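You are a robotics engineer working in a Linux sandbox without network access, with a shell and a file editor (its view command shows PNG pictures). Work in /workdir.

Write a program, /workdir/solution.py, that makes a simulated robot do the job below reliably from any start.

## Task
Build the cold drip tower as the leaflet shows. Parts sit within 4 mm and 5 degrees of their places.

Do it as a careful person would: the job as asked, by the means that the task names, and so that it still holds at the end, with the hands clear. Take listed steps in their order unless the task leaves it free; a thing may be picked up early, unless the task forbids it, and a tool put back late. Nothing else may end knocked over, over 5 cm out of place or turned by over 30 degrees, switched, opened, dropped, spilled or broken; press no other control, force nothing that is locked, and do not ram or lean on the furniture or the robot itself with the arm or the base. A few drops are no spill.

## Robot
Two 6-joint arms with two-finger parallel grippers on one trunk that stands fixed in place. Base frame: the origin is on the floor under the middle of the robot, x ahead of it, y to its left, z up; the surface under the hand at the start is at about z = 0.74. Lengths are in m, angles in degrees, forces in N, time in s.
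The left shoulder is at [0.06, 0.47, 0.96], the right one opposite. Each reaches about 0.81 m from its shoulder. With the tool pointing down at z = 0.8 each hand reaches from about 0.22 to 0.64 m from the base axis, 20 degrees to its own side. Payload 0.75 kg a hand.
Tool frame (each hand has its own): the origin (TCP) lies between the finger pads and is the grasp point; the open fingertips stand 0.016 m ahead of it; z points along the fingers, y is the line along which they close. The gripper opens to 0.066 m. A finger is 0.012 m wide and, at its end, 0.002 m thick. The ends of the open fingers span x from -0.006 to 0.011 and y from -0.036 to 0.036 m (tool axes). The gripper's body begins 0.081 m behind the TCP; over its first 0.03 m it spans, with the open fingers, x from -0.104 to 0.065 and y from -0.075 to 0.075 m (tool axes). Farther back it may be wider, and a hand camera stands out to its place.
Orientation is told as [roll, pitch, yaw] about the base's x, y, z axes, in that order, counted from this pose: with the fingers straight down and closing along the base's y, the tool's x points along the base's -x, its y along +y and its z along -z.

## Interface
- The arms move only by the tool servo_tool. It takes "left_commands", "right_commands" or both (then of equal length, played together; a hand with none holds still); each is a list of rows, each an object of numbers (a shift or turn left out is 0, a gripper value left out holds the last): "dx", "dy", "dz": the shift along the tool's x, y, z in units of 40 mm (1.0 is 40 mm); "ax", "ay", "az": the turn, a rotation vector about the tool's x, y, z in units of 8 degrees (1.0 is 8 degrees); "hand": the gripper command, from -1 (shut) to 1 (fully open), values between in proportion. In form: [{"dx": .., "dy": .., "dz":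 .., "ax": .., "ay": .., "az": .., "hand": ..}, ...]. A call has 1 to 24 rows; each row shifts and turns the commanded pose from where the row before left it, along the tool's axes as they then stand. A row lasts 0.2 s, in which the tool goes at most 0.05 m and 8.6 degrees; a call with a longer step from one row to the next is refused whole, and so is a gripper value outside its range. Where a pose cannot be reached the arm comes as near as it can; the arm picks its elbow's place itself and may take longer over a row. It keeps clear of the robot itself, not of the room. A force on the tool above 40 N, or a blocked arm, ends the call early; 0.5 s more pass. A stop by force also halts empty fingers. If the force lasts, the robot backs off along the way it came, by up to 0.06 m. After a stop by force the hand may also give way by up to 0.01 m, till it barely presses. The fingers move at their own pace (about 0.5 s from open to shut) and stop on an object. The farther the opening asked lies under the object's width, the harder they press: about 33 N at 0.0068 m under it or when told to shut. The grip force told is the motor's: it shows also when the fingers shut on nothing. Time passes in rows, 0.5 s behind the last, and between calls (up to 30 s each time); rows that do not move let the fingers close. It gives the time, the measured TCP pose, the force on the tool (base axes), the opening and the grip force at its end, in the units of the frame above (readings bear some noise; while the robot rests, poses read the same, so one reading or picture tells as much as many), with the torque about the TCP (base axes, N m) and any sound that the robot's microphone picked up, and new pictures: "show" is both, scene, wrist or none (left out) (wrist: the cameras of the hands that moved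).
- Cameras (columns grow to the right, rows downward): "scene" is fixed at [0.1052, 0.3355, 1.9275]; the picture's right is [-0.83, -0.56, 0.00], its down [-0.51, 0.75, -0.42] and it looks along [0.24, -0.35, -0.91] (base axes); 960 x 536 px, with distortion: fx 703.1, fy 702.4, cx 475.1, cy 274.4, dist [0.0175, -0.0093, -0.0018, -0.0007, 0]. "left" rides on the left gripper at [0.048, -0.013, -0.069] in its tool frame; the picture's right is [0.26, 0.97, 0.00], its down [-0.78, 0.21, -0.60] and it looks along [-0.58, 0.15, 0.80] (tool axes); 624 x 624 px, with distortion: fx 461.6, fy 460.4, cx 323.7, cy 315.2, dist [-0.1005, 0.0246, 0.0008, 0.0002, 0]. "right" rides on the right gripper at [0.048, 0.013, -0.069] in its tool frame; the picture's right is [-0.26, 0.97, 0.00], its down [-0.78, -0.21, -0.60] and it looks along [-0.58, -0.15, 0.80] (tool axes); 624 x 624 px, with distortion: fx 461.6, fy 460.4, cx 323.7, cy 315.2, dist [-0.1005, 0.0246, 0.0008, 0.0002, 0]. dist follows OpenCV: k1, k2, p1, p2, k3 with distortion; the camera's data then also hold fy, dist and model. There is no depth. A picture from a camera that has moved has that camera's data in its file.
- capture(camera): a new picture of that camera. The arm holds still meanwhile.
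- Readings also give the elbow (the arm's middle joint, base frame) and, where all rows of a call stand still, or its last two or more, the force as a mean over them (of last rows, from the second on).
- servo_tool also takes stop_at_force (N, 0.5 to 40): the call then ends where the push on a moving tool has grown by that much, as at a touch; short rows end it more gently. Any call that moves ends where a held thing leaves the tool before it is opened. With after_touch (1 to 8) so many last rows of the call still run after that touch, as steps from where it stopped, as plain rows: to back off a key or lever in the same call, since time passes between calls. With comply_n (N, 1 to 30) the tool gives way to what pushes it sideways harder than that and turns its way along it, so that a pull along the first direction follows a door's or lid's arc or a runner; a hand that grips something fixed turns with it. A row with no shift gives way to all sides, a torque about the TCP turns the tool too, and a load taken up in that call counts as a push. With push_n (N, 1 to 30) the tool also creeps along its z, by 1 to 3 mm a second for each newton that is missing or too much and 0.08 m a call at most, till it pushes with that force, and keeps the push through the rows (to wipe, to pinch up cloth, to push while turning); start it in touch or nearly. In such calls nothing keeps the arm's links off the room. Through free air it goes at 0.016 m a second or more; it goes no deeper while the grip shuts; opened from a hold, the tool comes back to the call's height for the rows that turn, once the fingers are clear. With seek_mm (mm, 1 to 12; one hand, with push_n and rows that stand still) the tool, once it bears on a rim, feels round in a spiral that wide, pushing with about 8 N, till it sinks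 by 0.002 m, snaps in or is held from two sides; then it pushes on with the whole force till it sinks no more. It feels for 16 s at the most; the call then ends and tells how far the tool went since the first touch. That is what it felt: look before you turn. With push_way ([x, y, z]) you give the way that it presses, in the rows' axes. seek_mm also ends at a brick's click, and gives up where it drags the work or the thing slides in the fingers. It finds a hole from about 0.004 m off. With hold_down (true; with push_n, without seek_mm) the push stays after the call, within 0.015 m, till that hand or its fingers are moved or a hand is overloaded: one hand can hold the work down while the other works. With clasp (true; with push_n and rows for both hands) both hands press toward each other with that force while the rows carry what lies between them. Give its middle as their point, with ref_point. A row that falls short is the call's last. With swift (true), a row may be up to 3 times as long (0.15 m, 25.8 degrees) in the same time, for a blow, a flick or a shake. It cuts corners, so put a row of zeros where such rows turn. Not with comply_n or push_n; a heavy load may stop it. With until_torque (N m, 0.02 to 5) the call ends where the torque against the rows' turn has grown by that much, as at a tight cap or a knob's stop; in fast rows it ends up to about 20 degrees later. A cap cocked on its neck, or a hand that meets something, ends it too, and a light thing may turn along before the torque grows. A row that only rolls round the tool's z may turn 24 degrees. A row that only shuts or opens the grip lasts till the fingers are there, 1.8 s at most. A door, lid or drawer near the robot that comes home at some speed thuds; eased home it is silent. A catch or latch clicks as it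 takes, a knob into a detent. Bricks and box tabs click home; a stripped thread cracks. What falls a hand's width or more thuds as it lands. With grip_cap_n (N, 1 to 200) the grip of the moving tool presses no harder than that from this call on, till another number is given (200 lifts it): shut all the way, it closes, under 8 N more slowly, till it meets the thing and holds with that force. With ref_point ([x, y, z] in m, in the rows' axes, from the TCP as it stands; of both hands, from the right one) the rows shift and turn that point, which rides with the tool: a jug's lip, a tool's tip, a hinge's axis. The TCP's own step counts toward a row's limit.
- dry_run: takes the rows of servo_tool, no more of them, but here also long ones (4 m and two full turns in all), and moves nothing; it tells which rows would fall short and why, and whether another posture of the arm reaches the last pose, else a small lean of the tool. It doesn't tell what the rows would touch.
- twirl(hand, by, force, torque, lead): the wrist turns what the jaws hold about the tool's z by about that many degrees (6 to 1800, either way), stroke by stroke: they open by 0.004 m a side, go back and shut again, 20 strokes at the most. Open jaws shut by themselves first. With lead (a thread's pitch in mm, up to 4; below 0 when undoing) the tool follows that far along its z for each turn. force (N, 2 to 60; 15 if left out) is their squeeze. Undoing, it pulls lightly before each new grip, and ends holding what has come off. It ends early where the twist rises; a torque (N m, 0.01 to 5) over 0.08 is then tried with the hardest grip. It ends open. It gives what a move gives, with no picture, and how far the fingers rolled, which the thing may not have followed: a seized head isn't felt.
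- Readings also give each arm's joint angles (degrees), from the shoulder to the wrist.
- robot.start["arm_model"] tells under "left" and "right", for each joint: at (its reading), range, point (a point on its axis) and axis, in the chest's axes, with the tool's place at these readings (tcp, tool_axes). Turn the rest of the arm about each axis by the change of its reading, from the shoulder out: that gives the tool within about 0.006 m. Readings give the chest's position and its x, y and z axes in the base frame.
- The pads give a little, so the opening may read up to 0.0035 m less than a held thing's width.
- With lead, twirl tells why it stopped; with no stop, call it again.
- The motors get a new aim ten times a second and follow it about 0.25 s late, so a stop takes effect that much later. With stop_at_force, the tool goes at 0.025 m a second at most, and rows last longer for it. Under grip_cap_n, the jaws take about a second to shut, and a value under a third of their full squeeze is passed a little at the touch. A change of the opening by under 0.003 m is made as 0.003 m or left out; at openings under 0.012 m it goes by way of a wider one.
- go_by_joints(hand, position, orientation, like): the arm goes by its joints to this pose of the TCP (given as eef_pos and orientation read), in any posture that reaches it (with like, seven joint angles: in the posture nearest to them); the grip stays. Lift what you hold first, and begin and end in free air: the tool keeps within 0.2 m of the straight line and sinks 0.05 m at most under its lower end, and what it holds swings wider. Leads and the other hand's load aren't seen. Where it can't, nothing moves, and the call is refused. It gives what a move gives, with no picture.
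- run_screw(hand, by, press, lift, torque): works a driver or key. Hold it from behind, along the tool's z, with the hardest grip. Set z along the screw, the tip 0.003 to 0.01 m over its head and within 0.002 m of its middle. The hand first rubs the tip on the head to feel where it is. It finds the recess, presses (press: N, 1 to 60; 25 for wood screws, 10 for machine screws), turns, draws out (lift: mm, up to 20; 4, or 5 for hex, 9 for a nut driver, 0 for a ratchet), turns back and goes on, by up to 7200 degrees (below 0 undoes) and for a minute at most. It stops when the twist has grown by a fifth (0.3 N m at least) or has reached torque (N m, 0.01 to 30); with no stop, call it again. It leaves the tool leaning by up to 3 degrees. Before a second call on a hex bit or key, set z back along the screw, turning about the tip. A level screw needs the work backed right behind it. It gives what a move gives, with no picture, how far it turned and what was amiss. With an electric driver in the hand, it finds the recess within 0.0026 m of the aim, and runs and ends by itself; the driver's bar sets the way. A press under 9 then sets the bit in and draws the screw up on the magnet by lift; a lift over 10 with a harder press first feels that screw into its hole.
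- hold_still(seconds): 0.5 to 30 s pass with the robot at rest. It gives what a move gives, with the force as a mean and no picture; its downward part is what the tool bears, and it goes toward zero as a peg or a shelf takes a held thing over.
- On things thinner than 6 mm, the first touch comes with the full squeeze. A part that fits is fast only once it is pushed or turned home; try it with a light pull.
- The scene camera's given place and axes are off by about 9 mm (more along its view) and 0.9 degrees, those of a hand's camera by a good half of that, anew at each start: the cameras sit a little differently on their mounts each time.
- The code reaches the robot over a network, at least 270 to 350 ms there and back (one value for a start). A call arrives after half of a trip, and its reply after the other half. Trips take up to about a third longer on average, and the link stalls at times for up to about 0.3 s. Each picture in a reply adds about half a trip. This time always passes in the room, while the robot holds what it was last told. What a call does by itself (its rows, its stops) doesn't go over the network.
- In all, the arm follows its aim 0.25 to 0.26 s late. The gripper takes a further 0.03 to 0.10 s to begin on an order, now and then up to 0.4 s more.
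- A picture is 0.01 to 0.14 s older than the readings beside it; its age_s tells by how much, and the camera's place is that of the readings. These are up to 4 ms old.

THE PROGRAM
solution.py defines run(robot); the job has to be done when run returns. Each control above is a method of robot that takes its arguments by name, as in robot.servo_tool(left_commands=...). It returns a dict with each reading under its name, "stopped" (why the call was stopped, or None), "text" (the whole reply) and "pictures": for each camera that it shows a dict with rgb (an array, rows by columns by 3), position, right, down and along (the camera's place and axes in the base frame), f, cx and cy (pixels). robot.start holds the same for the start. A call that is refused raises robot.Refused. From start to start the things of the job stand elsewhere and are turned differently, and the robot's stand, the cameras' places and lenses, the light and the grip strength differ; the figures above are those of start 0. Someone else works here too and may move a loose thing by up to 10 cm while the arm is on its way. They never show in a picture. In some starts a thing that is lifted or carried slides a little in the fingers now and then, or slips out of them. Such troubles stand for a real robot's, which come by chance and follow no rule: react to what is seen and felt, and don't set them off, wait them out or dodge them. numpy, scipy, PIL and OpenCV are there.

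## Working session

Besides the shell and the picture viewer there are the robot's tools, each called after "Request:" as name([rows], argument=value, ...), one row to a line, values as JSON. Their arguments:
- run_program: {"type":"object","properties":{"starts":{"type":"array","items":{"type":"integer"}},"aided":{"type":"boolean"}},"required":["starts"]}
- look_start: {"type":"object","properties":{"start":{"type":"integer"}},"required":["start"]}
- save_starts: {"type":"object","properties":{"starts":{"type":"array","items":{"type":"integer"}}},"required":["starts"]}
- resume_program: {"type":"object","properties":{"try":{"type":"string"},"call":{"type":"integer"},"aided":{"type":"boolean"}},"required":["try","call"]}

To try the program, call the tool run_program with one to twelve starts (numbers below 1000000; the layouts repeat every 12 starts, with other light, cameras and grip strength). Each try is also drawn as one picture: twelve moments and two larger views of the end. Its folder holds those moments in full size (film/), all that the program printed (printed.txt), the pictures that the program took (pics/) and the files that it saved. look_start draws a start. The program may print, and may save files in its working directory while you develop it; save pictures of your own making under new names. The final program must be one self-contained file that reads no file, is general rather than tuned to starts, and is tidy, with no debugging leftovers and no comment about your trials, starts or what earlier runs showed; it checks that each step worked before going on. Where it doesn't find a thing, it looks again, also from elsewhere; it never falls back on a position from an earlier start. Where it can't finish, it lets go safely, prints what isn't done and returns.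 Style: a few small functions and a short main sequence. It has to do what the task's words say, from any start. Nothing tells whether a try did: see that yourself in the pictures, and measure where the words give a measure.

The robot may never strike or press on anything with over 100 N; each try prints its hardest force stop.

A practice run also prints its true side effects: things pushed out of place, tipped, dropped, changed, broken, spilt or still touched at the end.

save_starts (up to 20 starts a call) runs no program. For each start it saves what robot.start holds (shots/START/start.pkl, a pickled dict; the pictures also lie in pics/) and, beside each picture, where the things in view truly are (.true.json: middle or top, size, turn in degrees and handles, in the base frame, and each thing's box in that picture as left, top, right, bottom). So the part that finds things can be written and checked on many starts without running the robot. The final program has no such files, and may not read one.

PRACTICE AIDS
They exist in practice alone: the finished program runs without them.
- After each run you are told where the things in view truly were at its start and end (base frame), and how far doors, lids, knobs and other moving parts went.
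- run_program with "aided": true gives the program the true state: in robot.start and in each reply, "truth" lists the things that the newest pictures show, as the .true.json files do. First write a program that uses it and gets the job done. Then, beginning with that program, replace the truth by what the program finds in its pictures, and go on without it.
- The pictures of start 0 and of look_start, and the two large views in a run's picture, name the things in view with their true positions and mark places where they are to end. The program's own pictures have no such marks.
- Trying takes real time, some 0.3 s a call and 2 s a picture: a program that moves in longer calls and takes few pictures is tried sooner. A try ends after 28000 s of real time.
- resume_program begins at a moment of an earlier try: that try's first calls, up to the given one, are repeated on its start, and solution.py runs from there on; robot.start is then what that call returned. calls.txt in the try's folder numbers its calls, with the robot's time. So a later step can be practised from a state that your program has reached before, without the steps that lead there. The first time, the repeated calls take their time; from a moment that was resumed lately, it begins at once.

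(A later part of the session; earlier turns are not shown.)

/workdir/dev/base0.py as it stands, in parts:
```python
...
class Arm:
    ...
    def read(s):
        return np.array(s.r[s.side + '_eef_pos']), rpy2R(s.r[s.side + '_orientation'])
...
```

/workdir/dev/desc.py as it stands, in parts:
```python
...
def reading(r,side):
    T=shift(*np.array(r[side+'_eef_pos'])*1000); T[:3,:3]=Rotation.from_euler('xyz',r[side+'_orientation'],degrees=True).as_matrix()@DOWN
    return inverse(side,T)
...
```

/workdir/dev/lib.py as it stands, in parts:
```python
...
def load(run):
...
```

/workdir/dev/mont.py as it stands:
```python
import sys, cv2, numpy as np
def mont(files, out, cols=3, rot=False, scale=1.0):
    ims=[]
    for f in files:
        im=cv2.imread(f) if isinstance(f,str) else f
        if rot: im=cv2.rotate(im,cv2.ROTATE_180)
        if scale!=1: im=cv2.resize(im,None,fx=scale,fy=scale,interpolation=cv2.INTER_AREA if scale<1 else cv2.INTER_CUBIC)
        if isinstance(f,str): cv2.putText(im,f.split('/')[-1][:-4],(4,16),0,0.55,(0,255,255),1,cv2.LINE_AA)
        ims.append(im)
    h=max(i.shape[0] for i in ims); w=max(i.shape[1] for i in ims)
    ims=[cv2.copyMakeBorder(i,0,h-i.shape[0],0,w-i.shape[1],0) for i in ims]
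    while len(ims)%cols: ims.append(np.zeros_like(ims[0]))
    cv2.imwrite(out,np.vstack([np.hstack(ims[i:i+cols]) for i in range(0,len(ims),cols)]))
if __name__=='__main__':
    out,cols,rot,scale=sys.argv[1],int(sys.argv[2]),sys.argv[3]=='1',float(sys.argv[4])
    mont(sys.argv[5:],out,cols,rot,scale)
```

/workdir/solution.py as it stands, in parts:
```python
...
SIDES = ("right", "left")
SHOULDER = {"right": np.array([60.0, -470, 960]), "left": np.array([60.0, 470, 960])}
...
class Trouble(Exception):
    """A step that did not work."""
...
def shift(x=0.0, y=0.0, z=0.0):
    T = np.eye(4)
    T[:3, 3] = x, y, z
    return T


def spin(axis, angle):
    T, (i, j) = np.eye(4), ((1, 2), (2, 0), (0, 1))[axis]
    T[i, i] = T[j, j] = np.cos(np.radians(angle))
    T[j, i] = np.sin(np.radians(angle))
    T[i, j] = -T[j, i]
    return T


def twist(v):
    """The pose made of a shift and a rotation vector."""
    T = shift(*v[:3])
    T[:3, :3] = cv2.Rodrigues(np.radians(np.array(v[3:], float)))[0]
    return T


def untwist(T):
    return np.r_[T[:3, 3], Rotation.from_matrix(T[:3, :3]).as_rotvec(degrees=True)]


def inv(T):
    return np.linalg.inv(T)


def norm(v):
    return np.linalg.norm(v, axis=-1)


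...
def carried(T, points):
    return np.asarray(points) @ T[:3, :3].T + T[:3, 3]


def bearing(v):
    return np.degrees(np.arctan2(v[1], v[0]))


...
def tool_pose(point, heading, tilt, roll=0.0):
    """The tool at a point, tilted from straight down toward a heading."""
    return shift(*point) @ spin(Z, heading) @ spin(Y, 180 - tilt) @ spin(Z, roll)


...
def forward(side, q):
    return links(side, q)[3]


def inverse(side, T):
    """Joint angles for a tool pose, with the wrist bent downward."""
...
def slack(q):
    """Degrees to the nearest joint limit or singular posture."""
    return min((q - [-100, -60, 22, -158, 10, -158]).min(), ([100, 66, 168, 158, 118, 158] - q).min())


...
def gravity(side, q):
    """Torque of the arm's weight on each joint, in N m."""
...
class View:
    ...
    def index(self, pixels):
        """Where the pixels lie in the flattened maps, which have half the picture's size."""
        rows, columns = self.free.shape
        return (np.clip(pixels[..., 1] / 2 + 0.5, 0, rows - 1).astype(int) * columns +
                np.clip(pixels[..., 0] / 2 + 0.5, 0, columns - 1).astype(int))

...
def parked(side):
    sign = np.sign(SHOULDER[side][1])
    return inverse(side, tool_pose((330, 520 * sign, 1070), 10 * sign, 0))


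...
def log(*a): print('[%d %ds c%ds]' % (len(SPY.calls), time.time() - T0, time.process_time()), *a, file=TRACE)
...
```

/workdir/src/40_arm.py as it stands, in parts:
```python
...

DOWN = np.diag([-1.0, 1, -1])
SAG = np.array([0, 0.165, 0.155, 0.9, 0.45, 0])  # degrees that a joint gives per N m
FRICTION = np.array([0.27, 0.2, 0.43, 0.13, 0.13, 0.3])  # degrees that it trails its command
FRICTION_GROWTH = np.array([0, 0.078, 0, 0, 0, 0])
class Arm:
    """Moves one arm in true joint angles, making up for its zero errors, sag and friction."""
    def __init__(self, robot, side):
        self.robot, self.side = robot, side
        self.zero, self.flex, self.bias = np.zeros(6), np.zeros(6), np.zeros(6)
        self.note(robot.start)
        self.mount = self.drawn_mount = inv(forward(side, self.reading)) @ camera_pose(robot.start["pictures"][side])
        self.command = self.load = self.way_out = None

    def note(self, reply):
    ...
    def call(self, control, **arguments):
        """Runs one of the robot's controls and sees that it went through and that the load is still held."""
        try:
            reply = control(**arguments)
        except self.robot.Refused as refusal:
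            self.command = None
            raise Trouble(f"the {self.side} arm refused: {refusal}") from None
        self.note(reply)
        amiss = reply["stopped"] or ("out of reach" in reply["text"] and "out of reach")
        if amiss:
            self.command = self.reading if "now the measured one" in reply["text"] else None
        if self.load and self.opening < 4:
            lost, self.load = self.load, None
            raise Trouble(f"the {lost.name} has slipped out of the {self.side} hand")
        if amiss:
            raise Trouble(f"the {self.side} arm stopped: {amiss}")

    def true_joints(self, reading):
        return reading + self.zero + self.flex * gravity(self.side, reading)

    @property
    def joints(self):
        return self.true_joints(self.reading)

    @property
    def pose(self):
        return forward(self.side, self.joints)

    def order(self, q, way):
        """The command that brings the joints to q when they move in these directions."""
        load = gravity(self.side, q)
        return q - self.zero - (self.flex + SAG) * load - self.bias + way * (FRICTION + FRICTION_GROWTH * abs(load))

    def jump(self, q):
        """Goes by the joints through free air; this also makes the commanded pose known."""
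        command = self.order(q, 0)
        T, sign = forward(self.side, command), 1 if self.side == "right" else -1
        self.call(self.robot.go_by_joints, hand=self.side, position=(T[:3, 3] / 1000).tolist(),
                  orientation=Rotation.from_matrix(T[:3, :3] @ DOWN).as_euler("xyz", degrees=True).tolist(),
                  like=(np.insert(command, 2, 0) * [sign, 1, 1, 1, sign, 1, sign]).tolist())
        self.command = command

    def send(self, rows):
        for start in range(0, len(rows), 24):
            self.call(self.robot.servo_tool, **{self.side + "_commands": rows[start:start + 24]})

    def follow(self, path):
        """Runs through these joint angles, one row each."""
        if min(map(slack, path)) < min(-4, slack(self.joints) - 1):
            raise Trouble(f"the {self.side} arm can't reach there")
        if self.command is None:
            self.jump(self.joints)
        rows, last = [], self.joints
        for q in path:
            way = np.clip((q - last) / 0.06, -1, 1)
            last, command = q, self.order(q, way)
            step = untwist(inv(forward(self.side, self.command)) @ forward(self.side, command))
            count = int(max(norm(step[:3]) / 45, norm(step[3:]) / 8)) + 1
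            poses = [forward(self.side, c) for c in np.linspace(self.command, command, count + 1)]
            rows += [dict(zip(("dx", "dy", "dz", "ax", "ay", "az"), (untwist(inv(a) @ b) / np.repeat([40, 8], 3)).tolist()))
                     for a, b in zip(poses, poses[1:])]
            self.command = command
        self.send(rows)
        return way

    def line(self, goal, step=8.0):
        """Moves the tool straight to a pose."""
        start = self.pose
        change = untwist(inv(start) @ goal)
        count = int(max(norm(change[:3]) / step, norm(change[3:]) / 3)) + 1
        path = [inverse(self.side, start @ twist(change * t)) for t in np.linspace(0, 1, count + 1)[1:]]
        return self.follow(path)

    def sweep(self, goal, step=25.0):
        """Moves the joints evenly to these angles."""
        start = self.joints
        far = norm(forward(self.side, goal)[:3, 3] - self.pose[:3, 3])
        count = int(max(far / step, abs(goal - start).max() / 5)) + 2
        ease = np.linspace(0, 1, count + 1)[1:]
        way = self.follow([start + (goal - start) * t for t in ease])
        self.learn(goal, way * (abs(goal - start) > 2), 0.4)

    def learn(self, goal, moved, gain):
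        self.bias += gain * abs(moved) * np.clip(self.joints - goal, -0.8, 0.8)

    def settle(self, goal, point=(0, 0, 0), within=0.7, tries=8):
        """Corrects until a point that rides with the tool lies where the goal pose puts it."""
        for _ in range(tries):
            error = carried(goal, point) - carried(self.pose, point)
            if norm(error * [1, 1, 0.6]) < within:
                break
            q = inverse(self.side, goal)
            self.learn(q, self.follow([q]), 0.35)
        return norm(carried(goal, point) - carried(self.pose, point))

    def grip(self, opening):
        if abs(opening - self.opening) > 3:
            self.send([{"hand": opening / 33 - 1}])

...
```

```bash
cd /workdir; cp -r src src_v3; python3 - <<'E'
import re
p='src/40_arm.py'; s=open(p).read()
s=s.replace('''        self.command = self.load = self.way_out = None
''','''        self.aim, self.way = self.joints, np.zeros(6)  # where the joints were last sent, and from which side
        self.command = self.load = self.way_out = None
''')
s=s.replace('''            self.command = None
            raise Trouble(f"the {self.side} arm refused''','''            self.aim, self.command = self.joints, None
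            raise Trouble(f"the {self.side} arm refused''')
s=s.replace('''            self.command = self.reading if "now the measured one" in reply["text"] else None
''','''            self.aim, self.command = self.joints, self.reading if "now the measured one" in reply["text"] else None
''')
a=s.index('    def order(self'); b=s.index('    def grip(self')
s=s[:a]+'''    @property
    def aimed(self):
        return forward(self.side, self.aim)

    def order(self, q):
        """The command that brings the joints on to q."""
        self.aim, self.way, load = q, np.clip(self.way + (q - self.aim) / 0.03, -1, 1), gravity(self.side, q)
        return q - self.zero - (self.flex + SAG) * load - self.bias + self.way * (FRICTION + FRICTION_GROWTH * abs(load))

    def jump(self, q):
        """Goes by the joints through free air; this also makes the commanded pose known."""
        command = self.order(q)
        T, sign = forward(self.side, command), 1 if self.side == "right" else -1
        self.call(self.robot.go_by_joints, hand=self.side, position=(T[:3, 3] / 1000).tolist(),
                  orientation=Rotation.from_matrix(T[:3, :3] @ DOWN).as_euler("xyz", degrees=True).tolist(),
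                  like=(np.insert(command, 2, 0) * [sign, 1, 1, 1, sign, 1, sign]).tolist())
        self.command = command

    def send(self, rows):
        for start in range(0, len(rows), 24):
            self.call(self.robot.servo_tool, **{self.side + "_commands": rows[start:start + 24]})

    def follow(self, path):
        """Runs through these joint angles, one row each."""
        if min(map(slack, path)) < min(-4, slack(self.aim) - 1):
            raise Trouble(f"the {self.side} arm can't reach there")
        if self.command is None:
            self.jump(self.joints)
        rows = []
        for command in map(self.order, path):
            step = untwist(inv(forward(self.side, self.command)) @ forward(self.side, command))
            count = int(max(norm(step[:3]) / 45, norm(step[3:]) / 8)) + 1
            poses = [forward(self.side, c) for c in np.linspace(self.command, command, count + 1)]
            rows += [dict(zip(ROW, (untwist(inv(a) @ b) / np.repeat([40, 8], 3)).tolist())) for a, b in zip(poses, poses[1:])]
            self.command = command
        self.send(rows)

    def straight(self, goal, step):
        """Joint angles that take the tool straight to a pose."""
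        change = untwist(inv(self.aimed) @ goal)
        count = int(max(norm(change[:3]) / step, norm(change[3:]) / 3)) + 1
        return [inverse(self.side, self.aimed @ twist(change * t)) for t in np.linspace(0, 1, count + 1)[1:]]

    def line(self, goal, step):
        self.follow(self.straight(goal, step))

    def sweep(self, goal):
        """Moves the joints evenly to these angles."""
        far, turn = norm(forward(self.side, goal)[:3, 3] - self.aimed[:3, 3]), abs(goal - self.aim)
        self.follow(np.linspace(self.aim, goal, int(max(far / 25, turn.max() / 5)) + 3)[1:])
        self.learn(0.4 * (turn > 2))

    def learn(self, gain):
        self.bias += gain * np.clip(self.joints - self.aim, -0.8, 0.8)

    def approach(self, goal, run_up, point=(0, 0, 0), within=0.6):
        """Brings a point that rides with the tool to where the goal pose puts it. Friction stops the joints alike
        only if they come from the same side, so each correction takes the same run-up, from the given pose."""
        q = inverse(self.side, goal)
        run = q - inverse(self.side, run_up)
        start = q - np.copysign(np.maximum(abs(run), 0.4), run)
        path = self.straight(forward(self.side, start), 6)
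        for _ in range(5):
            self.follow([*path, *np.linspace(start, q, 5)])
            if norm((carried(goal, point) - carried(self.pose, point)) * [1, 1, 0.6]) < within:
                break
            self.learn(0.9)
            path = [start]

'''+s[b:]
s=s.replace('''DOWN = np.diag([-1.0, 1, -1])
''','''DOWN = np.diag([-1.0, 1, -1])
ROW = ("dx", "dy", "dz", "ax", "ay", "az")
''')
open(p,'w').write(s)
E
cat > dev/exp_approach.py <<'E'
np.set_printoptions(linewidth=200, suppress=True, precision=1)
def run(robot):
    out=open('trace.txt','w',buffering=1); rng=np.random.default_rng(int(robot.start['left_eef_pos'][0]*1e4))
    for side in SIDES:
        arm=Arm(robot,side); arm.jump(parked(side)); sg=np.sign(SHOULDER[side][1]); n=0
        while n<6:
            p=np.array([rng.uniform(400,560),sg*rng.uniform(-30,200),rng.uniform(1000,1060)])
            T=tool_pose(p,bearing(p-SHOULDER[side])+rng.uniform(-15,15),rng.choice([10,20,30,46]))
            if min(slack(inverse(side,shift(z=z)@T)) for z in (-60,0,20))<3: continue
            n+=1; foot=carried(inv(T),p-[0,0,80]); h=spin(Z,-bearing(-T[:,0]))[:3,:3]; log=[]
            err=lambda G:'%.1f,%.1f,%.1f'%tuple(h@(carried(arm.pose,foot)-carried(G,foot)))
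            arm.sweep(inverse(side,shift(z=16)@T))
            f=arm.follow
            def g(path): f(path); log.append(err(T))
            arm.follow=g; arm.approach(T,shift(z=8)@T,foot,0.3); arm.follow=f
            log.append('>>')
            for z in (-10,-18,-60):
                arm.line(shift(z=z)@T,2.5); log.append(err(shift(z=z)@T))
            print(side[0],' | '.join(log),file=out)
        arm.sweep(parked(side))
E
cp solution.py /tmp/solution_prev.py; python3 dev/build.py dev/exp_approach.py; cat dev/build.py
```

```text
import sys,glob
"""build.py [tail files...]: src/*.py (+ tails) -> solution.py"""
t=''.join(open(f).read() for f in sorted(glob.glob('/workdir/src/*.py')))
open('/workdir/dev/core.py','w').write(t)
for f in sys.argv[1:]: t+='\n\n'+open(f).read()
open('/workdir/solution.py','w').write(t.rstrip()+'\n')
```

Request:
run_program(starts=[0,3])

```text
start 0: the program ran to its end; ended at 269 s after 112 calls; force stops 0; side effects: none; picture: runs/012_start0/film.png
truly, at the start (base frame, m): tower base middle [0.539, -0.124, 0.758], turned -87.0 degrees; walnut pillar middle [0.529, 0.209, 0.815], turned 90.0 degrees; walnut pillar middle [0.529, 0.153, 0.815], turned 90.0 degrees; walnut pillar middle [0.529, 0.097, 0.815], turned 90.0 degrees; walnut pillar middle [0.585, 0.209, 0.815], turned 90.0 degrees; walnut pillar middle [0.585, 0.153, 0.815], turned 90.0 degrees; walnut pillar middle [0.585, 0.097, 0.815], turned 90.0 degrees; walnut shelf middle [0.423, 0.059, 0.746], turned -90.0 degrees; walnut shelf middle [0.417, 0.221, 0.746], turned -96.0 degrees; glass carafe middle [0.359, -0.215, 0.782], turned 69.0 degrees; grounds chamber middle [0.678, -0.412, 0.778], turned -134.0 degrees; white filter middle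 [0.456, -0.286, 0.774], turned -9.0 degrees; water flask middle [0.575, -0.275, 0.785], turned 90.0 degrees; flask lid middle [0.505, -0.438, 0.755], turned -12.0 degrees
truly, at the end (base frame, m): tower base middle [0.539, -0.124, 0.758], turned -87.0 degrees; walnut pillar middle [0.529, 0.209, 0.815], turned 90.0 degrees; walnut pillar middle [0.529, 0.153, 0.815], turned 90.0 degrees; walnut pillar middle [0.529, 0.097, 0.815], turned 90.0 degrees; walnut pillar middle [0.585, 0.209, 0.815], turned 90.0 degrees; walnut pillar middle [0.585, 0.153, 0.815], turned 90.0 degrees; walnut pillar middle [0.585, 0.097, 0.815], turned 90.0 degrees; walnut shelf middle [0.423, 0.059, 0.746], turned -90.0 degrees; walnut shelf middle [0.417, 0.221, 0.746], turned -96.0 degrees; glass carafe middle [0.359, -0.215, 0.782], turned 69.0 degrees; grounds chamber middle [0.678, -0.412, 0.778], turned -134.0 degrees; white filter middle [0.456, -0.286, 0.774], turned -9.0 degrees; water flask middle [0.575, -0.275, 0.785], turned 90.0 degrees; flask lid middle [0.505, -0.438, 0.755], turned -12.0 degrees; roast sign middle [0.545, -0.715, 0.813], turned 0.0 degrees; black-labelled bean jar middle [0.465, -0.795, 0.775], turned -90.0 degrees
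truly, parts that move: light switch rocker turns from -7 (shut) to 7 (open) degrees: 7 at the start, 7 to 7 on the way, 7 at the end

start 3: the program ran to its end; ended at 257 s after 106 calls; force stops 0; side effects: none; picture: runs/012_start3/film.png
truly, at the start (base frame, m): tower base middle [0.484, 0.028, 0.758], turned -72.0 degrees; walnut pillar middle [0.528, 0.307, 0.815], turned 87.0 degrees; walnut pillar middle [0.525, 0.251, 0.815], turned 87.0 degrees; walnut pillar middle [0.522, 0.195, 0.815], turned 87.0 degrees; walnut pillar middle [0.584, 0.304, 0.815], turned 87.0 degrees; walnut pillar middle [0.581, 0.249, 0.815], turned 87.0 degrees; walnut pillar middle [0.578, 0.193, 0.815], turned 87.0 degrees; walnut shelf middle [0.347, 0.235, 0.746], turned -103.0 degrees; walnut shelf middle [0.335, 0.422, 0.746], turned -70.0 degrees; glass carafe middle [0.319, -0.096, 0.782], turned 3.0 degrees; grounds chamber middle [0.304, -0.286, 0.778], turned -31.0 degrees; white filter middle [0.3, 0.048, 0.774], turned -41.0 degrees; water flask middle [0.565, -0.305, 0.785], turned -178.0 degrees; flask lid middle [0.464, -0.246, 0.755], turned -54.0 degrees; door lever middle [0.764, 0.761, 1.021], turned to -0.0 degrees (shut 0.0, open 40.0)
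truly, at the end (base frame, m): tower base middle [0.484, 0.028, 0.758], turned -72.0 degrees; walnut pillar middle [0.528, 0.307, 0.815], turned 87.0 degrees; walnut pillar middle [0.525, 0.251, 0.815], turned 87.0 degrees; walnut pillar middle [0.522, 0.195, 0.815], turned 87.0 degrees; walnut pillar middle [0.584, 0.304, 0.815], turned 87.0 degrees; walnut pillar middle [0.581, 0.249, 0.815], turned 87.0 degrees; walnut pillar middle [0.578, 0.193, 0.815], turned 87.0 degrees; walnut shelf middle [0.347, 0.235, 0.746], turned -103.0 degrees; walnut shelf middle [0.335, 0.422, 0.746], turned -70.0 degrees; glass carafe middle [0.319, -0.096, 0.782], turned 3.0 degrees; grounds chamber middle [0.304, -0.286, 0.778], turned -31.0 degrees; white filter middle [0.3, 0.048, 0.774], turned -41.0 degrees; water flask middle [0.565, -0.305, 0.785], turned -178.0 degrees; flask lid middle [0.464, -0.246, 0.755], turned -54.0 degrees; roast sign middle [0.495, -0.565, 0.813], turned 0.0 degrees; black-labelled bean jar middle [0.415, -0.645, 0.775], turned -90.0 degrees
truly, parts that move: door lever turns from 0 (shut) to 40 (open) degrees: -0 at the start, -0 to -0 on the way, -0 at the end
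```

```bash
cd /workdir; cp /tmp/solution_prev.py /tmp/keep.py; cat runs/012_start*/trace.txt
```

```text
r 0.9,-2.1,-0.1 | -0.7,0.3,-0.1 | 1.5,-0.2,1.9 | -0.9,0.6,-1.0 | 0.8,0.6,1.9 | >> | -0.8,0.4,-1.8 | 0.1,0.7,-0.4 | -0.5,0.9,-1.0
r -0.4,1.7,-1.9 | 0.4,-1.7,-0.1 | -0.6,0.3,-0.1 | 0.2,-0.6,-0.3 | 1.3,0.5,0.1 | >> | -0.3,0.9,-0.2 | -0.1,1.7,0.8 | -0.3,2.6,0.7
r -1.1,-0.6,0.5 | 0.4,0.2,-1.5 | -0.9,0.7,-1.5 | -0.5,-0.5,-0.1 | 1.3,-1.3,0.1 | >> | 0.4,1.9,0.7 | -0.7,2.5,-0.4 | -1.7,3.7,-0.1
r -1.4,0.1,-0.6 | -0.7,0.1,-0.1 | 1.2,0.7,0.9 | -0.7,-1.0,-0.0 | 0.3,-0.8,-0.6 | >> | 0.5,1.9,0.6 | -0.6,1.6,0.4 | 0.4,1.7,-0.5
r -0.0,1.3,0.8 | -2.0,-0.0,-5.8 | 0.6,-0.7,5.0 | 1.8,1.5,1.7 | -0.9,-2.2,-0.6 | >> | 0.1,0.7,-1.8 | 0.5,0.9,-1.5 | 0.1,2.3,-0.4
r 2.1,0.5,1.0 | -0.0,-0.0,0.7 | 0.7,0.9,0.2 | -0.2,-1.1,0.6 | 1.5,0.0,-0.7 | >> | -0.2,1.3,-0.1 | -1.4,1.4,0.5 | -2.0,1.8,0.0
l 1.2,1.1,0.2 | 0.8,0.6,1.5 | -0.5,-1.9,0.9 | -0.6,-0.3,-1.3 | 0.9,0.8,1.6 | >> | -0.3,0.0,-0.8 | -0.0,0.3,0.2 | -0.1,0.8,-1.3
l 0.3,0.9,4.3 | 0.1,0.1,-4.9 | 0.3,-0.7,3.7 | 0.8,0.6,-0.0 | 1.2,-0.5,-2.0 | >> | -1.8,3.4,0.4 | -1.8,3.2,0.9 | -2.0,2.5,-0.6
l -1.1,0.6,-0.3 | 0.9,-0.9,0.3 | -0.1,0.1,-0.5 | 0.1,-0.7,0.2 | -0.3,0.8,0.4 | >> | -0.1,3.4,-0.5 | 0.2,3.2,-1.9 | 1.5,3.3,-1.3
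l 0.3,-0.6,0.0 | 1.2,-0.3,0.8 | -1.2,-0.2,-1.0 | 0.6,1.4,-1.1 | -0.1,1.3,0.5 | >> | 0.3,2.3,-0.1 | 0.3,2.3,0.5 | -0.7,1.4,0.8
l 0.4,-2.1,-0.6 | -1.9,0.2,-1.1 | 1.2,-1.2,1.7 | -0.7,1.5,-2.0 | 1.3,0.5,0.5 | >> | -1.8,3.3,-0.2 | -1.1,3.2,2.8 | -1.4,2.2,1.9
l 0.9,-0.9,3.1 | 0.2,1.2,1.4 | -1.1,2.3,-0.7 | 0.7,-2.1,-0.7 | -1.2,0.3,0.9 | >> | 0.1,-0.1,1.0 | 1.3,0.5,0.7 | 1.5,1.2,1.6
r 0.5,0.1,0.7 | 0.7,-1.0,0.8 | -1.2,0.3,-0.2 | 1.2,-0.2,0.0 | -0.0,0.4,-0.3 | >> | -0.4,-0.6,0.1 | 0.3,0.3,0.5 | -1.4,0.1,0.7
r -0.5,1.6,0.1 | -0.0,-0.5,0.3 | -0.0,-0.1,-0.1 | >> | 0.7,-0.1,-0.0 | 0.4,-0.1,-0.2 | -0.1,0.6,-0.3
r -0.0,-0.8,-0.8 | -0.9,0.8,0.8 | -0.4,-0.7,0.2 | 0.2,-0.2,-0.5 | 0.3,2.2,-1.8 | >> | 1.2,2.7,1.5 | 0.4,2.7,0.6 | 0.4,2.7,1.1
r -0.7,-1.8,3.8 | 0.2,0.2,-1.8 | -0.1,0.5,0.6 | -0.4,0.1,-1.1 | -0.2,-0.0,0.1 | >> | 0.5,0.4,1.3 | 0.8,0.6,1.5 | 0.5,0.3,-1.1
r 1.7,-0.3,0.1 | -0.5,-0.4,-0.4 | 0.1,0.3,0.4 | 0.4,0.0,-0.6 | -0.1,0.0,0.4 | >> | -0.6,0.4,0.8 | -0.8,0.7,-0.1 | -0.5,1.6,0.5
r -2.4,-0.3,0.6 | -0.1,0.1,-0.4 | >> | -0.5,1.8,-1.2 | 0.0,1.8,-0.9 | -0.3,2.6,-1.4
l 0.8,-0.2,1.0 | -0.0,-0.1,0.6 | -0.1,0.1,-0.5 | -0.2,-0.1,-0.1 | >> | -0.5,0.0,0.3 | -0.3,0.2,0.5 | -0.3,0.5,-0.9
l 0.5,-0.6,0.6 | 0.5,0.3,0.1 | -0.3,0.1,-0.3 | 0.4,-0.0,0.3 | -0.3,-0.4,0.2 | >> | 0.2,1.0,-0.8 | 0.1,-0.2,-1.6 | 0.2,0.0,-0.6
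l 0.2,-0.4,-0.4 | -1.0,0.3,0.6 | -0.0,-0.2,-0.4 | 0.9,-0.1,0.7 | -0.1,-1.0,0.4 | >> | -0.2,0.2,-2.0 | -0.5,2.5,-1.8 | -1.4,2.5,-1.3
l -1.3,0.3,-1.7 | -0.6,-0.5,-0.2 | -0.3,0.8,0.1 | 0.2,-0.8,-1.0 | 0.8,-0.1,0.6 | >> | 0.0,0.4,-0.4 | 0.6,0.6,0.4 | 0.0,1.5,0.2
l -0.6,-0.2,0.8 | -0.2,-0.1,1.7 | 0.4,-0.3,-1.1 | 0.5,1.4,-0.8 | -0.6,-0.8,-0.5 | >> | 0.0,0.8,0.5 | 0.1,1.0,0.5 | 1.0,1.2,-0.4
l 0.1,-0.4,1.4 | 0.4,-0.4,0.0 | 0.3,0.8,1.4 | -0.9,-0.5,-0.8 | 0.8,0.0,2.4 | >> | -0.2,-0.3,-0.9 | -0.4,-0.1,-0.6 | 0.4,0.4,-2.8
```

```bash
cd /workdir; cat > dev/exp_joint.py <<'E'
import pickle
def run(robot):
    side='right'; arm=Arm(robot,side); arm.jump(parked(side)); L=[]
    p=np.array([480,-80,1020.]); T=tool_pose(p,bearing(p-SHOULDER[side])+8,25); q0=inverse(side,T); arm.sweep(q0)
    arm.order=lambda q:q
    def go(tag,path):
        arm.follow(list(path)); L.append((tag,np.array(path[-1]),arm.reading.copy()))
    go('c',[q0]); one=np.ones(6)
    for k in list(range(1,16))+list(range(14,-16,-1)): go('stair',[q0+0.1*k*one])
    for rep in range(5):
        go('back',[q0-2*one]*2); go('rep fast',np.linspace(q0-2*one,q0,4))
    for rep in range(5):
        go('back',[q0-2*one]*2); go('rep slow',np.linspace(q0-2*one,q0,14))
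    for rep in range(3): go('hold',[q0]*5)
    others=np.array([0,1,1,0,1,0.])
    for rep in range(4): go('others',np.linspace(q0+rep*others,q0+(rep+1)*others,5))
    others=np.array([1,0,0,1,0,1.]); go('back',[q0-2*one]*2); go('rep slow',np.linspace(q0-2*one,q0,14))
    for rep in range(4): go('others',np.linspace(q0+rep*others,q0+(rep+1)*others,5))
    for rep in range(5):
        go('back',[q0-2*one]*2); go('dither',[q0+s*one for s in (0.8,0.8,-0.65,-0.65,0.5,0.5,-0.4,-0.4,0.3,0.3,-0.2,-0.2,0.1,0)])
    pickle.dump((q0,L),open('log.pkl','wb'))
E
python3 dev/build.py dev/exp_joint.py
```

```text
(no output)
```

Request:
run_program(starts=[0])

```text
start 0: the program ran to its end; ended at 149 s after 91 calls; force stops 0; side effects: none; picture: runs/013_start0/film.png
truly, at the start (base frame, m): tower base middle [0.539, -0.124, 0.758], turned -87.0 degrees; walnut pillar middle [0.529, 0.209, 0.815], turned 90.0 degrees; walnut pillar middle [0.529, 0.153, 0.815], turned 90.0 degrees; walnut pillar middle [0.529, 0.097, 0.815], turned 90.0 degrees; walnut pillar middle [0.585, 0.209, 0.815], turned 90.0 degrees; walnut pillar middle [0.585, 0.153, 0.815], turned 90.0 degrees; walnut pillar middle [0.585, 0.097, 0.815], turned 90.0 degrees; walnut shelf middle [0.423, 0.059, 0.746], turned -90.0 degrees; walnut shelf middle [0.417, 0.221, 0.746], turned -96.0 degrees; glass carafe middle [0.359, -0.215, 0.782], turned 69.0 degrees; grounds chamber middle [0.678, -0.412, 0.778], turned -134.0 degrees; white filter middle [0.456, -0.286, 0.774], turned -9.0 degrees; water flask middle [0.575, -0.275, 0.785], turned 90.0 degrees; flask lid middle [0.505, -0.438, 0.755], turned -12.0 degrees
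truly, at the end (base frame, m): tower base middle [0.539, -0.124, 0.758], turned -87.0 degrees; walnut pillar middle [0.529, 0.209, 0.815], turned 90.0 degrees; walnut pillar middle [0.529, 0.153, 0.815], turned 90.0 degrees; walnut pillar middle [0.529, 0.097, 0.815], turned 90.0 degrees; walnut pillar middle [0.585, 0.209, 0.815], turned 90.0 degrees; walnut pillar middle [0.585, 0.153, 0.815], turned 90.0 degrees; walnut pillar middle [0.585, 0.097, 0.815], turned 90.0 degrees; walnut shelf middle [0.423, 0.059, 0.746], turned -90.0 degrees; walnut shelf middle [0.417, 0.221, 0.746], turned -96.0 degrees; glass carafe middle [0.359, -0.215, 0.782], turned 69.0 degrees; grounds chamber middle [0.678, -0.412, 0.778], turned -134.0 degrees; white filter middle [0.456, -0.286, 0.774], turned -9.0 degrees; water flask middle [0.575, -0.275, 0.785], turned 90.0 degrees; tower leaflet middle [0.741, -0.08, 0.873], turned -90.0 degrees; peg board middle [0.557, 0.153, 0.751], turned -90.0 degrees
```

```bash
cd /workdir; python3 - <<'E'
import pickle,numpy as np
np.set_printoptions(linewidth=200,suppress=True,precision=2,floatmode='fixed')
q0,L=pickle.load(open('runs/013_start0/log.pkl','rb'))
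for t,c,r in L:
    if t!='back': print(t[:8].ljust(8),'%5.1f'%(c-q0)[0],r-q0 if t=='stair' else r-c)
E
```

```text
c          0.0 [ 0.28  0.26  0.15 -0.07  0.19  0.15]
stair      0.1 [ 0.30  0.54  0.28 -0.11  0.38  0.25]
stair      0.2 [0.30 0.69 0.30 0.29 0.58 0.26]
stair      0.3 [0.26 0.65 1.05 0.40 0.08 0.12]
stair      0.4 [0.35 0.83 0.97 0.23 0.68 0.28]
stair      0.5 [0.29 0.81 1.21 0.46 0.38 0.21]
stair      0.6 [0.32 1.18 1.22 0.63 0.64 0.24]
stair      0.7 [0.54 1.19 1.21 0.65 0.63 0.44]
stair      0.8 [0.59 1.25 1.47 0.81 0.94 0.50]
stair      0.9 [0.78 1.37 1.36 0.86 0.83 0.65]
stair      1.0 [0.81 1.43 1.51 1.00 0.85 0.71]
stair      1.1 [0.82 1.57 1.55 1.22 1.10 0.72]
stair      1.2 [1.00 1.56 2.02 1.15 0.72 0.88]
stair      1.3 [0.99 1.92 2.02 1.38 1.21 0.97]
stair      1.4 [1.06 1.99 2.03 1.45 1.23 1.01]
stair      1.5 [1.13 2.48 1.76 1.67 1.95 1.11]
stair      1.4 [1.21 2.49 1.72 1.35 1.53 1.10]
stair      1.3 [1.20 2.52 1.66 1.43 1.77 1.07]
stair      1.2 [1.22 2.53 1.62 1.00 1.24 1.14]
stair      1.1 [1.21 2.48 1.71 1.01 1.20 1.13]
stair      1.0 [1.14 2.49 1.66 1.19 0.96 0.98]
stair      0.9 [1.11 2.54 1.58 0.92 0.96 0.96]
stair      0.8 [1.00 2.47 1.67 0.97 0.84 0.84]
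stair      0.7 [0.98 2.51 1.54 0.73 0.71 0.82]
stair      0.6 [0.87 2.41 1.43 0.78 0.83 0.71]
stair      0.5 [0.80 2.44 1.23 0.48 0.95 0.78]
stair      0.4 [0.53 2.46 0.70 0.56 1.08 0.43]
stair      0.3 [0.38 2.37 0.79 0.50 0.56 0.30]
stair      0.2 [0.41 2.22 0.77 0.25 0.39 0.35]
stair      0.1 [0.36 2.16 0.85 0.10 0.35 0.26]
stair      0.0 [ 0.24  1.81  0.72  0.15 -0.18  0.06]
stair     -0.1 [ 0.17  1.80  0.73  0.07  0.02 -0.06]
stair     -0.2 [ 0.05  1.81  0.45 -0.09 -0.14 -0.18]
stair     -0.3 [-0.10  1.74  0.53 -0.14 -0.16 -0.30]
stair     -0.4 [-0.10  1.55  0.42 -0.59 -0.55 -0.27]
stair     -0.5 [-0.19  1.46  0.39 -0.60 -0.23 -0.34]
stair     -0.6 [-0.55  1.47 -0.40 -0.42  0.17 -0.61]
stair     -0.7 [-0.56  1.46 -0.43 -0.40 -0.19 -0.71]
stair     -0.8 [-0.60  1.27 -0.29 -0.62 -0.39 -0.73]
stair     -0.9 [-0.74  0.95 -0.40 -0.79 -0.81 -0.85]
stair     -1.0 [-0.92  0.85 -0.35 -0.75 -0.85 -1.11]
stair     -1.1 [-0.90  0.71 -0.40 -0.97 -1.02 -1.07]
stair     -1.2 [-1.11  0.54 -0.24 -0.92 -0.79 -1.28]
stair     -1.3 [-1.09  0.48 -0.30 -1.10 -1.22 -1.26]
stair     -1.4 [-1.30  0.47 -0.40 -1.11 -1.12 -1.44]
stair     -1.5 [-1.41  0.24 -0.43 -1.16 -1.49 -1.66]
rep fast   0.0 [ 0.03  0.12  0.90 -0.22 -0.34  0.03]
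rep fast   0.0 [-0.15  0.51  0.13 -0.32  0.01 -0.15]
rep fast   0.0 [-0.30  0.19  0.41 -0.02  0.11 -0.24]
rep fast   0.0 [-0.40 -0.09  1.45  0.12 -0.73 -0.53]
rep fast   0.0 [-0.50  0.37  0.21  0.24 -0.03 -0.79]
rep slow   0.0 [-0.27  0.47  0.41 -0.35 -0.23 -0.09]
rep slow   0.0 [-0.34  0.14  0.75 -0.03 -0.29 -0.38]
rep slow   0.0 [-0.26  0.38  0.27  0.31  0.11 -0.15]
rep slow   0.0 [-0.29  0.13  0.96 -0.13 -0.30 -0.21]
rep slow   0.0 [-0.09  0.75 -0.07 -0.45  0.26  0.04]
hold       0.0 [-0.06  0.81 -0.21 -0.25  0.37 -0.01]
hold       0.0 [-0.03  0.79 -0.10 -0.30  0.27  0.12]
hold       0.0 [-0.03  0.77  0.03 -0.30  0.17  0.12]
others     0.0 [-0.01  0.43  0.19 -0.04  0.02  0.01]
others     0.0 [ 0.00  0.50  0.02 -0.18  0.15  0.08]
others     0.0 [-0.02  0.51 -0.17 -0.15  0.27 -0.01]
others     0.0 [ 0.04  0.36  0.11 -0.24 -0.03  0.12]
rep slow   0.0 [-0.24  0.33  0.49 -0.24 -0.26 -0.10]
others     1.0 [-0.34  0.60  0.58 -0.07  0.27 -0.24]
others     2.0 [-0.26  0.57  0.75 -0.32 -0.13 -0.03]
others     3.0 [-0.30  0.56  0.77 -0.26  0.21 -0.11]
others     4.0 [ 0.02  0.55  0.76 -0.44  0.06  0.29]
dither     0.0 [ 0.14  1.08  0.55  0.10  0.11 -0.05]
dither     0.0 [-0.00  1.35  0.39 -0.13  0.26  0.19]
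dither     0.0 [ 0.20  1.27  0.36 -0.09  0.28  0.37]
dither     0.0 [-0.22  1.68  0.17  0.27  0.53 -0.27]
dither     0.0 [0.22 0.52 1.05 0.17 0.08 0.28]
```

```bash
cd /workdir/dev; python3 - <<'E'
from lib import *
q0,L=pickle.load(open('../runs/013_start0/log.pkl','rb'))
T0=forward('right',q0); h=spin(Z,-bearing(-T0[:,0]))[:3,:3]
for t,c,r in L:
    if t!='back':
        A,B=forward('right',r),forward('right',c)
        print(t[:8].ljust(8),'%5.1f'%(c-q0)[0],h@(A-B)[:3,3],h@untwist(A@inv(B))[3:])
V,calls=pickle.load(open('../runs/011_start13/log.pkl','rb'))[:2]
D=[]
for n,kw,r in calls:
    if 'right_commands' in kw:
        T=shift(*np.array(r['right_eef_pos'])*1000); T[:3,:3]=Rotation.from_euler('xyz',r['right_orientation'],degrees=True).as_matrix()@DOWN
        D.append(inverse('right',T)-np.delete(r['right_joint angles'],2))
print(np.mean(D,0),np.std(D,0)); print(calls[100][2])
E
```

```text
c          0.0 [-0.43  2.75 -3.9 ] [0.09 0.6  0.16]
stair      0.1 [-0.86  1.5  -6.01] [-0.01  0.92  0.09]
stair      0.2 [-0.88  1.48 -6.03] [0.26 0.94 0.08]
stair      0.3 [-1.45  0.11 -8.15] [0.17 0.86 0.1 ]
stair      0.4 [-2.51 -0.65 -8.38] [-0.02  1.28  0.09]
stair      0.5 [-1.99 -1.92 -7.61] [-0.02  0.89  0.05]
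stair      0.6 [-2.09 -2.42 -9.85] [0.08 1.21 0.05]
stair      0.7 [-1.33 -1.58 -8.19] [-0.01  0.93  0.08]
stair      0.8 [-2.64 -1.67 -9.03] [0.09 1.24 0.08]
stair      0.9 [-1.19 -1.18 -7.59] [-0.    0.85  0.11]
stair      1.0 [-1.19 -1.76 -7.34] [0.01 0.77 0.07]
stair      1.1 [-1.52 -2.23 -7.5 ] [0.11 0.88 0.07]
stair      1.2 [-1.35 -2.03 -8.27] [-0.07  0.69  0.05]
stair      1.3 [ -2.17  -2.52 -10.54] [ 0.14  1.2  -0.02]
stair      1.4 [-1.69 -2.99 -9.62] [0.06 1.01 0.01]
stair      1.5 [ -2.2   -2.72 -11.7 ] [0.27 1.62 0.04]
stair      1.4 [ -1.22  -1.83 -12.92] [0.06 1.51 0.11]
stair      1.3 [ -2.22  -0.24 -14.84] [0.34 2.   0.15]
stair      1.2 [ -0.96  -0.3  -15.87] [0.04 1.79 0.09]
stair      1.1 [ -1.61   1.05 -17.7 ] [0.22 2.08 0.1 ]
stair      1.0 [ -1.07   2.21 -18.94] [0.49 2.06 0.15]
stair      0.9 [ -1.33   2.31 -20.69] [0.39 2.35 0.15]
stair      0.8 [ -1.82   2.87 -22.23] [0.57 2.53 0.16]
stair      0.7 [ -1.41   3.12 -23.39] [0.47 2.62 0.16]
stair      0.6 [ -1.96   3.61 -23.55] [0.65 2.8  0.18]
stair      0.5 [ -2.24   3.29 -24.61] [0.56 3.09 0.08]
stair      0.4 [ -1.44   2.16 -23.28] [0.64 2.97 0.15]
stair      0.3 [ -0.73   1.6  -24.15] [0.64 2.75 0.09]
stair      0.2 [ -0.63   2.45 -24.13] [0.55 2.74 0.09]
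stair      0.1 [ -1.3    2.82 -25.81] [0.55 3.02 0.12]
stair      0.0 [  0.15   2.83 -22.6 ] [0.55 2.3  0.16]
stair     -0.1 [ -0.96   3.46 -24.59] [0.65 2.78 0.24]
stair     -0.2 [ -0.06   2.88 -24.49] [0.56 2.66 0.23]
stair     -0.3 [ -0.88   2.7  -26.09] [0.66 2.94 0.21]
stair     -0.4 [  0.07   2.41 -24.9 ] [0.31 2.61 0.17]
stair     -0.5 [ -1.35   3.14 -26.01] [0.5  3.09 0.19]
stair     -0.6 [ -0.75   1.25 -23.23] [0.7  2.97 0.11]
stair     -0.7 [  0.23   2.38 -24.25] [0.8  2.84 0.18]
stair     -0.8 [ -0.2    2.73 -24.87] [0.73 2.92 0.17]
stair     -0.9 [  0.6    1.89 -22.2 ] [0.57 2.39 0.12]
stair     -1.0 [ -0.01   1.69 -23.24] [0.67 2.56 0.19]
stair     -1.1 [  0.19   2.4  -23.18] [0.61 2.53 0.18]
stair     -1.2 [ -1.69   2.19 -24.62] [0.8  3.01 0.2 ]
stair     -1.3 [ -0.55   2.88 -24.87] [0.74 2.77 0.18]
stair     -1.4 [ -1.11   2.18 -26.12] [0.85 3.05 0.16]
stair     -1.5 [ -0.52   2.14 -24.88] [0.79 2.71 0.24]
rep fast   0.0 [-1.72 -0.11 -6.7 ] [-0.09  0.7  -0.02]
rep fast   0.0 [-0.32 -2.45 -6.1 ] [-0.27  0.7  -0.  ]
rep fast   0.0 [-1.85 -2.79 -4.8 ] [ 0.    0.7  -0.08]
rep fast   0.0 [-2.89 -3.26 -7.7 ] [-0.    0.6   0.02]
rep fast   0.0 [-0.78 -4.11 -5.  ] [-0.    0.5   0.22]
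rep slow   0.0 [-0.67 -3.77 -7.2 ] [-0.27  0.7  -0.2 ]
rep slow   0.0 [-1.83 -3.29 -6.  ] [-0.09  0.6  -0.02]
rep slow   0.0 [-1.   -1.46 -5.7 ] [ 0.37  0.7  -0.11]
rep slow   0.0 [-2.44 -3.02 -7.3 ] [-0.09  0.8  -0.12]
rep slow   0.0 [-0.23 -2.25 -7.5 ] [-0.27  1.   -0.1 ]
hold       0.0 [ 0.07 -1.36 -7.3 ] [-0.09  1.   -0.02]
hold       0.0 [ 0.01 -1.28 -7.7 ] [-0.09  1.   -0.12]
hold       0.0 [-0.05 -1.2  -8.2 ] [-0.09  1.   -0.12]
others     0.0 [-0.46 -0.19 -5.57] [ 0.07  0.64 -0.02]
others     0.0 [-0.44 -0.46 -5.19] [-0.04  0.68 -0.05]
others     0.0 [-0.3  -0.57 -4.18] [-0.04  0.63  0.03]
others     0.0 [-0.48 -0.31 -4.07] [-0.14  0.47 -0.04]
rep slow   0.0 [-0.88 -3.04 -6.3 ] [-0.18  0.6  -0.16]
others     1.0 [ -2.53  -3.23 -10.27] [ 0.05  1.44 -0.1 ]
others     2.0 [ -1.84  -3.46 -10.59] [-0.18  1.22 -0.24]
others     3.0 [ -2.89  -3.43 -11.07] [-0.13  1.55 -0.16]
others     4.0 [ -2.2   -0.94 -10.8 ] [-0.19  1.43 -0.23]
dither     0.0 [ -0.87   1.87 -14.6 ] [0.36 1.7  0.18]
dither     0.0 [ -0.95  -0.26 -16.5 ] [ 0.28  2.   -0.16]
dither     0.0 [ -0.66   1.92 -15.5 ] [ 0.37  1.9  -0.12]
dither     0.0 [ -0.9   -1.12 -18.6 ] [0.55 2.3  0.06]
dither     0.0 [ -2.73   3.2  -12.2 ] [ 0.55  1.6  -0.03]
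[-0.01 -0.03 -0.    0.01 -0.    0.05] [0.04 0.05 0.07 0.05 0.06 0.06]
{'stopped': None, 'taken': '', 'truth': [{'name': 'tower base', 'centre': [0.405, -0.064, 0.758], 'size': [0.166, 0.166, 0.036], 'yaw': -94.0, 'tilt': 0, 'foot_top_z': [0.74, 0.776]}, {'name': 'walnut pillar', 'centre': [0.391, 0.287, 0.815], 'size': [0.022, 0.021, 0.126], 'yaw': 86.0, 'tilt': 0, 'foot_top_z': [0.752, 0.878]}, {'name': 'walnut pillar', 'centre': [0.387, 0.231, 0.815], 'size': [0.022, 0.021, 0.126], 'yaw': 86.0, 'tilt': 0, 'foot_top_z': [0.752, 0.878]}, {'name': 'walnut pillar', 'centre': [0.369, -0.117, 0.825], 'size': [0.022, 0.021, 0.126], 'yaw': 7.0, 'tilt': 0, 'foot_top_z': [0.762, 0.888]}, {'name': 'walnut pillar', 'centre': [0.447, 0.282, 0.815], 'size': [0.022, 0.021, 0.126], 'yaw': 86.0, 'tilt': 0, 'foot_top_z': [0.752, 0.878]}, {'name': 'walnut pillar', 'centre': [0.443, 0.227, 0.815], 'size': [0.022, 0.021, 0.126], 'yaw': 86.0, 'tilt': 0, 'foot_top_z': [0.752, 0.878]}, {'name': 'walnut pillar', 'centre': [0.438, 0.171, 0.815], 'size': [0.022, 0.021, 0.126], 'yaw': 86.0, 'tilt': 0, 'foot_top_z': [0.752, 0.878]}, {'name': 'walnut shelf', 'centre': [0.27, 0.119, 0.746], 'size': [0.14, 0.125, 0.012], 'yaw': -91.0, 'tilt': 0, 'foot_top_z': [0.74, 0.752]}, {'name': 'walnut shelf', 'centre': [0.248, 0.294, 0.746], 'size': [0.14, 0.125, 0.012], 'yaw': -30.0, 'tilt': 0, 'foot_top_z': [0.74, 0.752]}, {'name': 'glass carafe', 'centre': [0.405, -0.064, 0.804], 'size': [0.076, 0.076, 0.084], 'yaw': -23.0, 'tilt': 0, 'foot_top_z': [0.762, 0.846]}, {'name': 'grounds chamber', 'centre': [0.21, -0.038, 0.778], 'size': [0.058, 0.058, 0.076], 'yaw': 33.0, 'tilt': 0, 'foot_top_z': [0.74, 0.816]}, {'name': 'white filter', 'centre': [0.339, -0.369, 0.774], 'size': [0.048, 0.048, 0.068], 'yaw': 124.0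, 'tilt': 0, 'foot_top_z': [0.74, 0.808]}, {'name': 'water flask', 'centre': [0.431, -0.244, 0.785], 'size': [0.088, 0.086, 0.09], 'yaw': 28.0, 'tilt': 0, 'foot_top_z': [0.74, 0.83]}, {'name': 'flask lid', 'centre': [0.518, -0.402, 0.755], 'size': [0.058, 0.058, 0.031], 'yaw': -158.0, 'tilt': 0, 'foot_top_z': [0.74, 0.771]}, {'name': 'tower leaflet', 'centre': [0.622, -0.072, 0.873], 'size': [0.42, 0.193, 0.265], 'yaw': -93.0, 'tilt': 0, 'foot_top_z': [0.74, 1.005]}, {'name': 'roast sign', 'centre': [0.395, -0.665, 0.813], 'size': [0.27, 0.006, 0.135], 'yaw': 0.0, 'tilt': 0, 'foot_top_z': [0.746, 0.881]}]}
```

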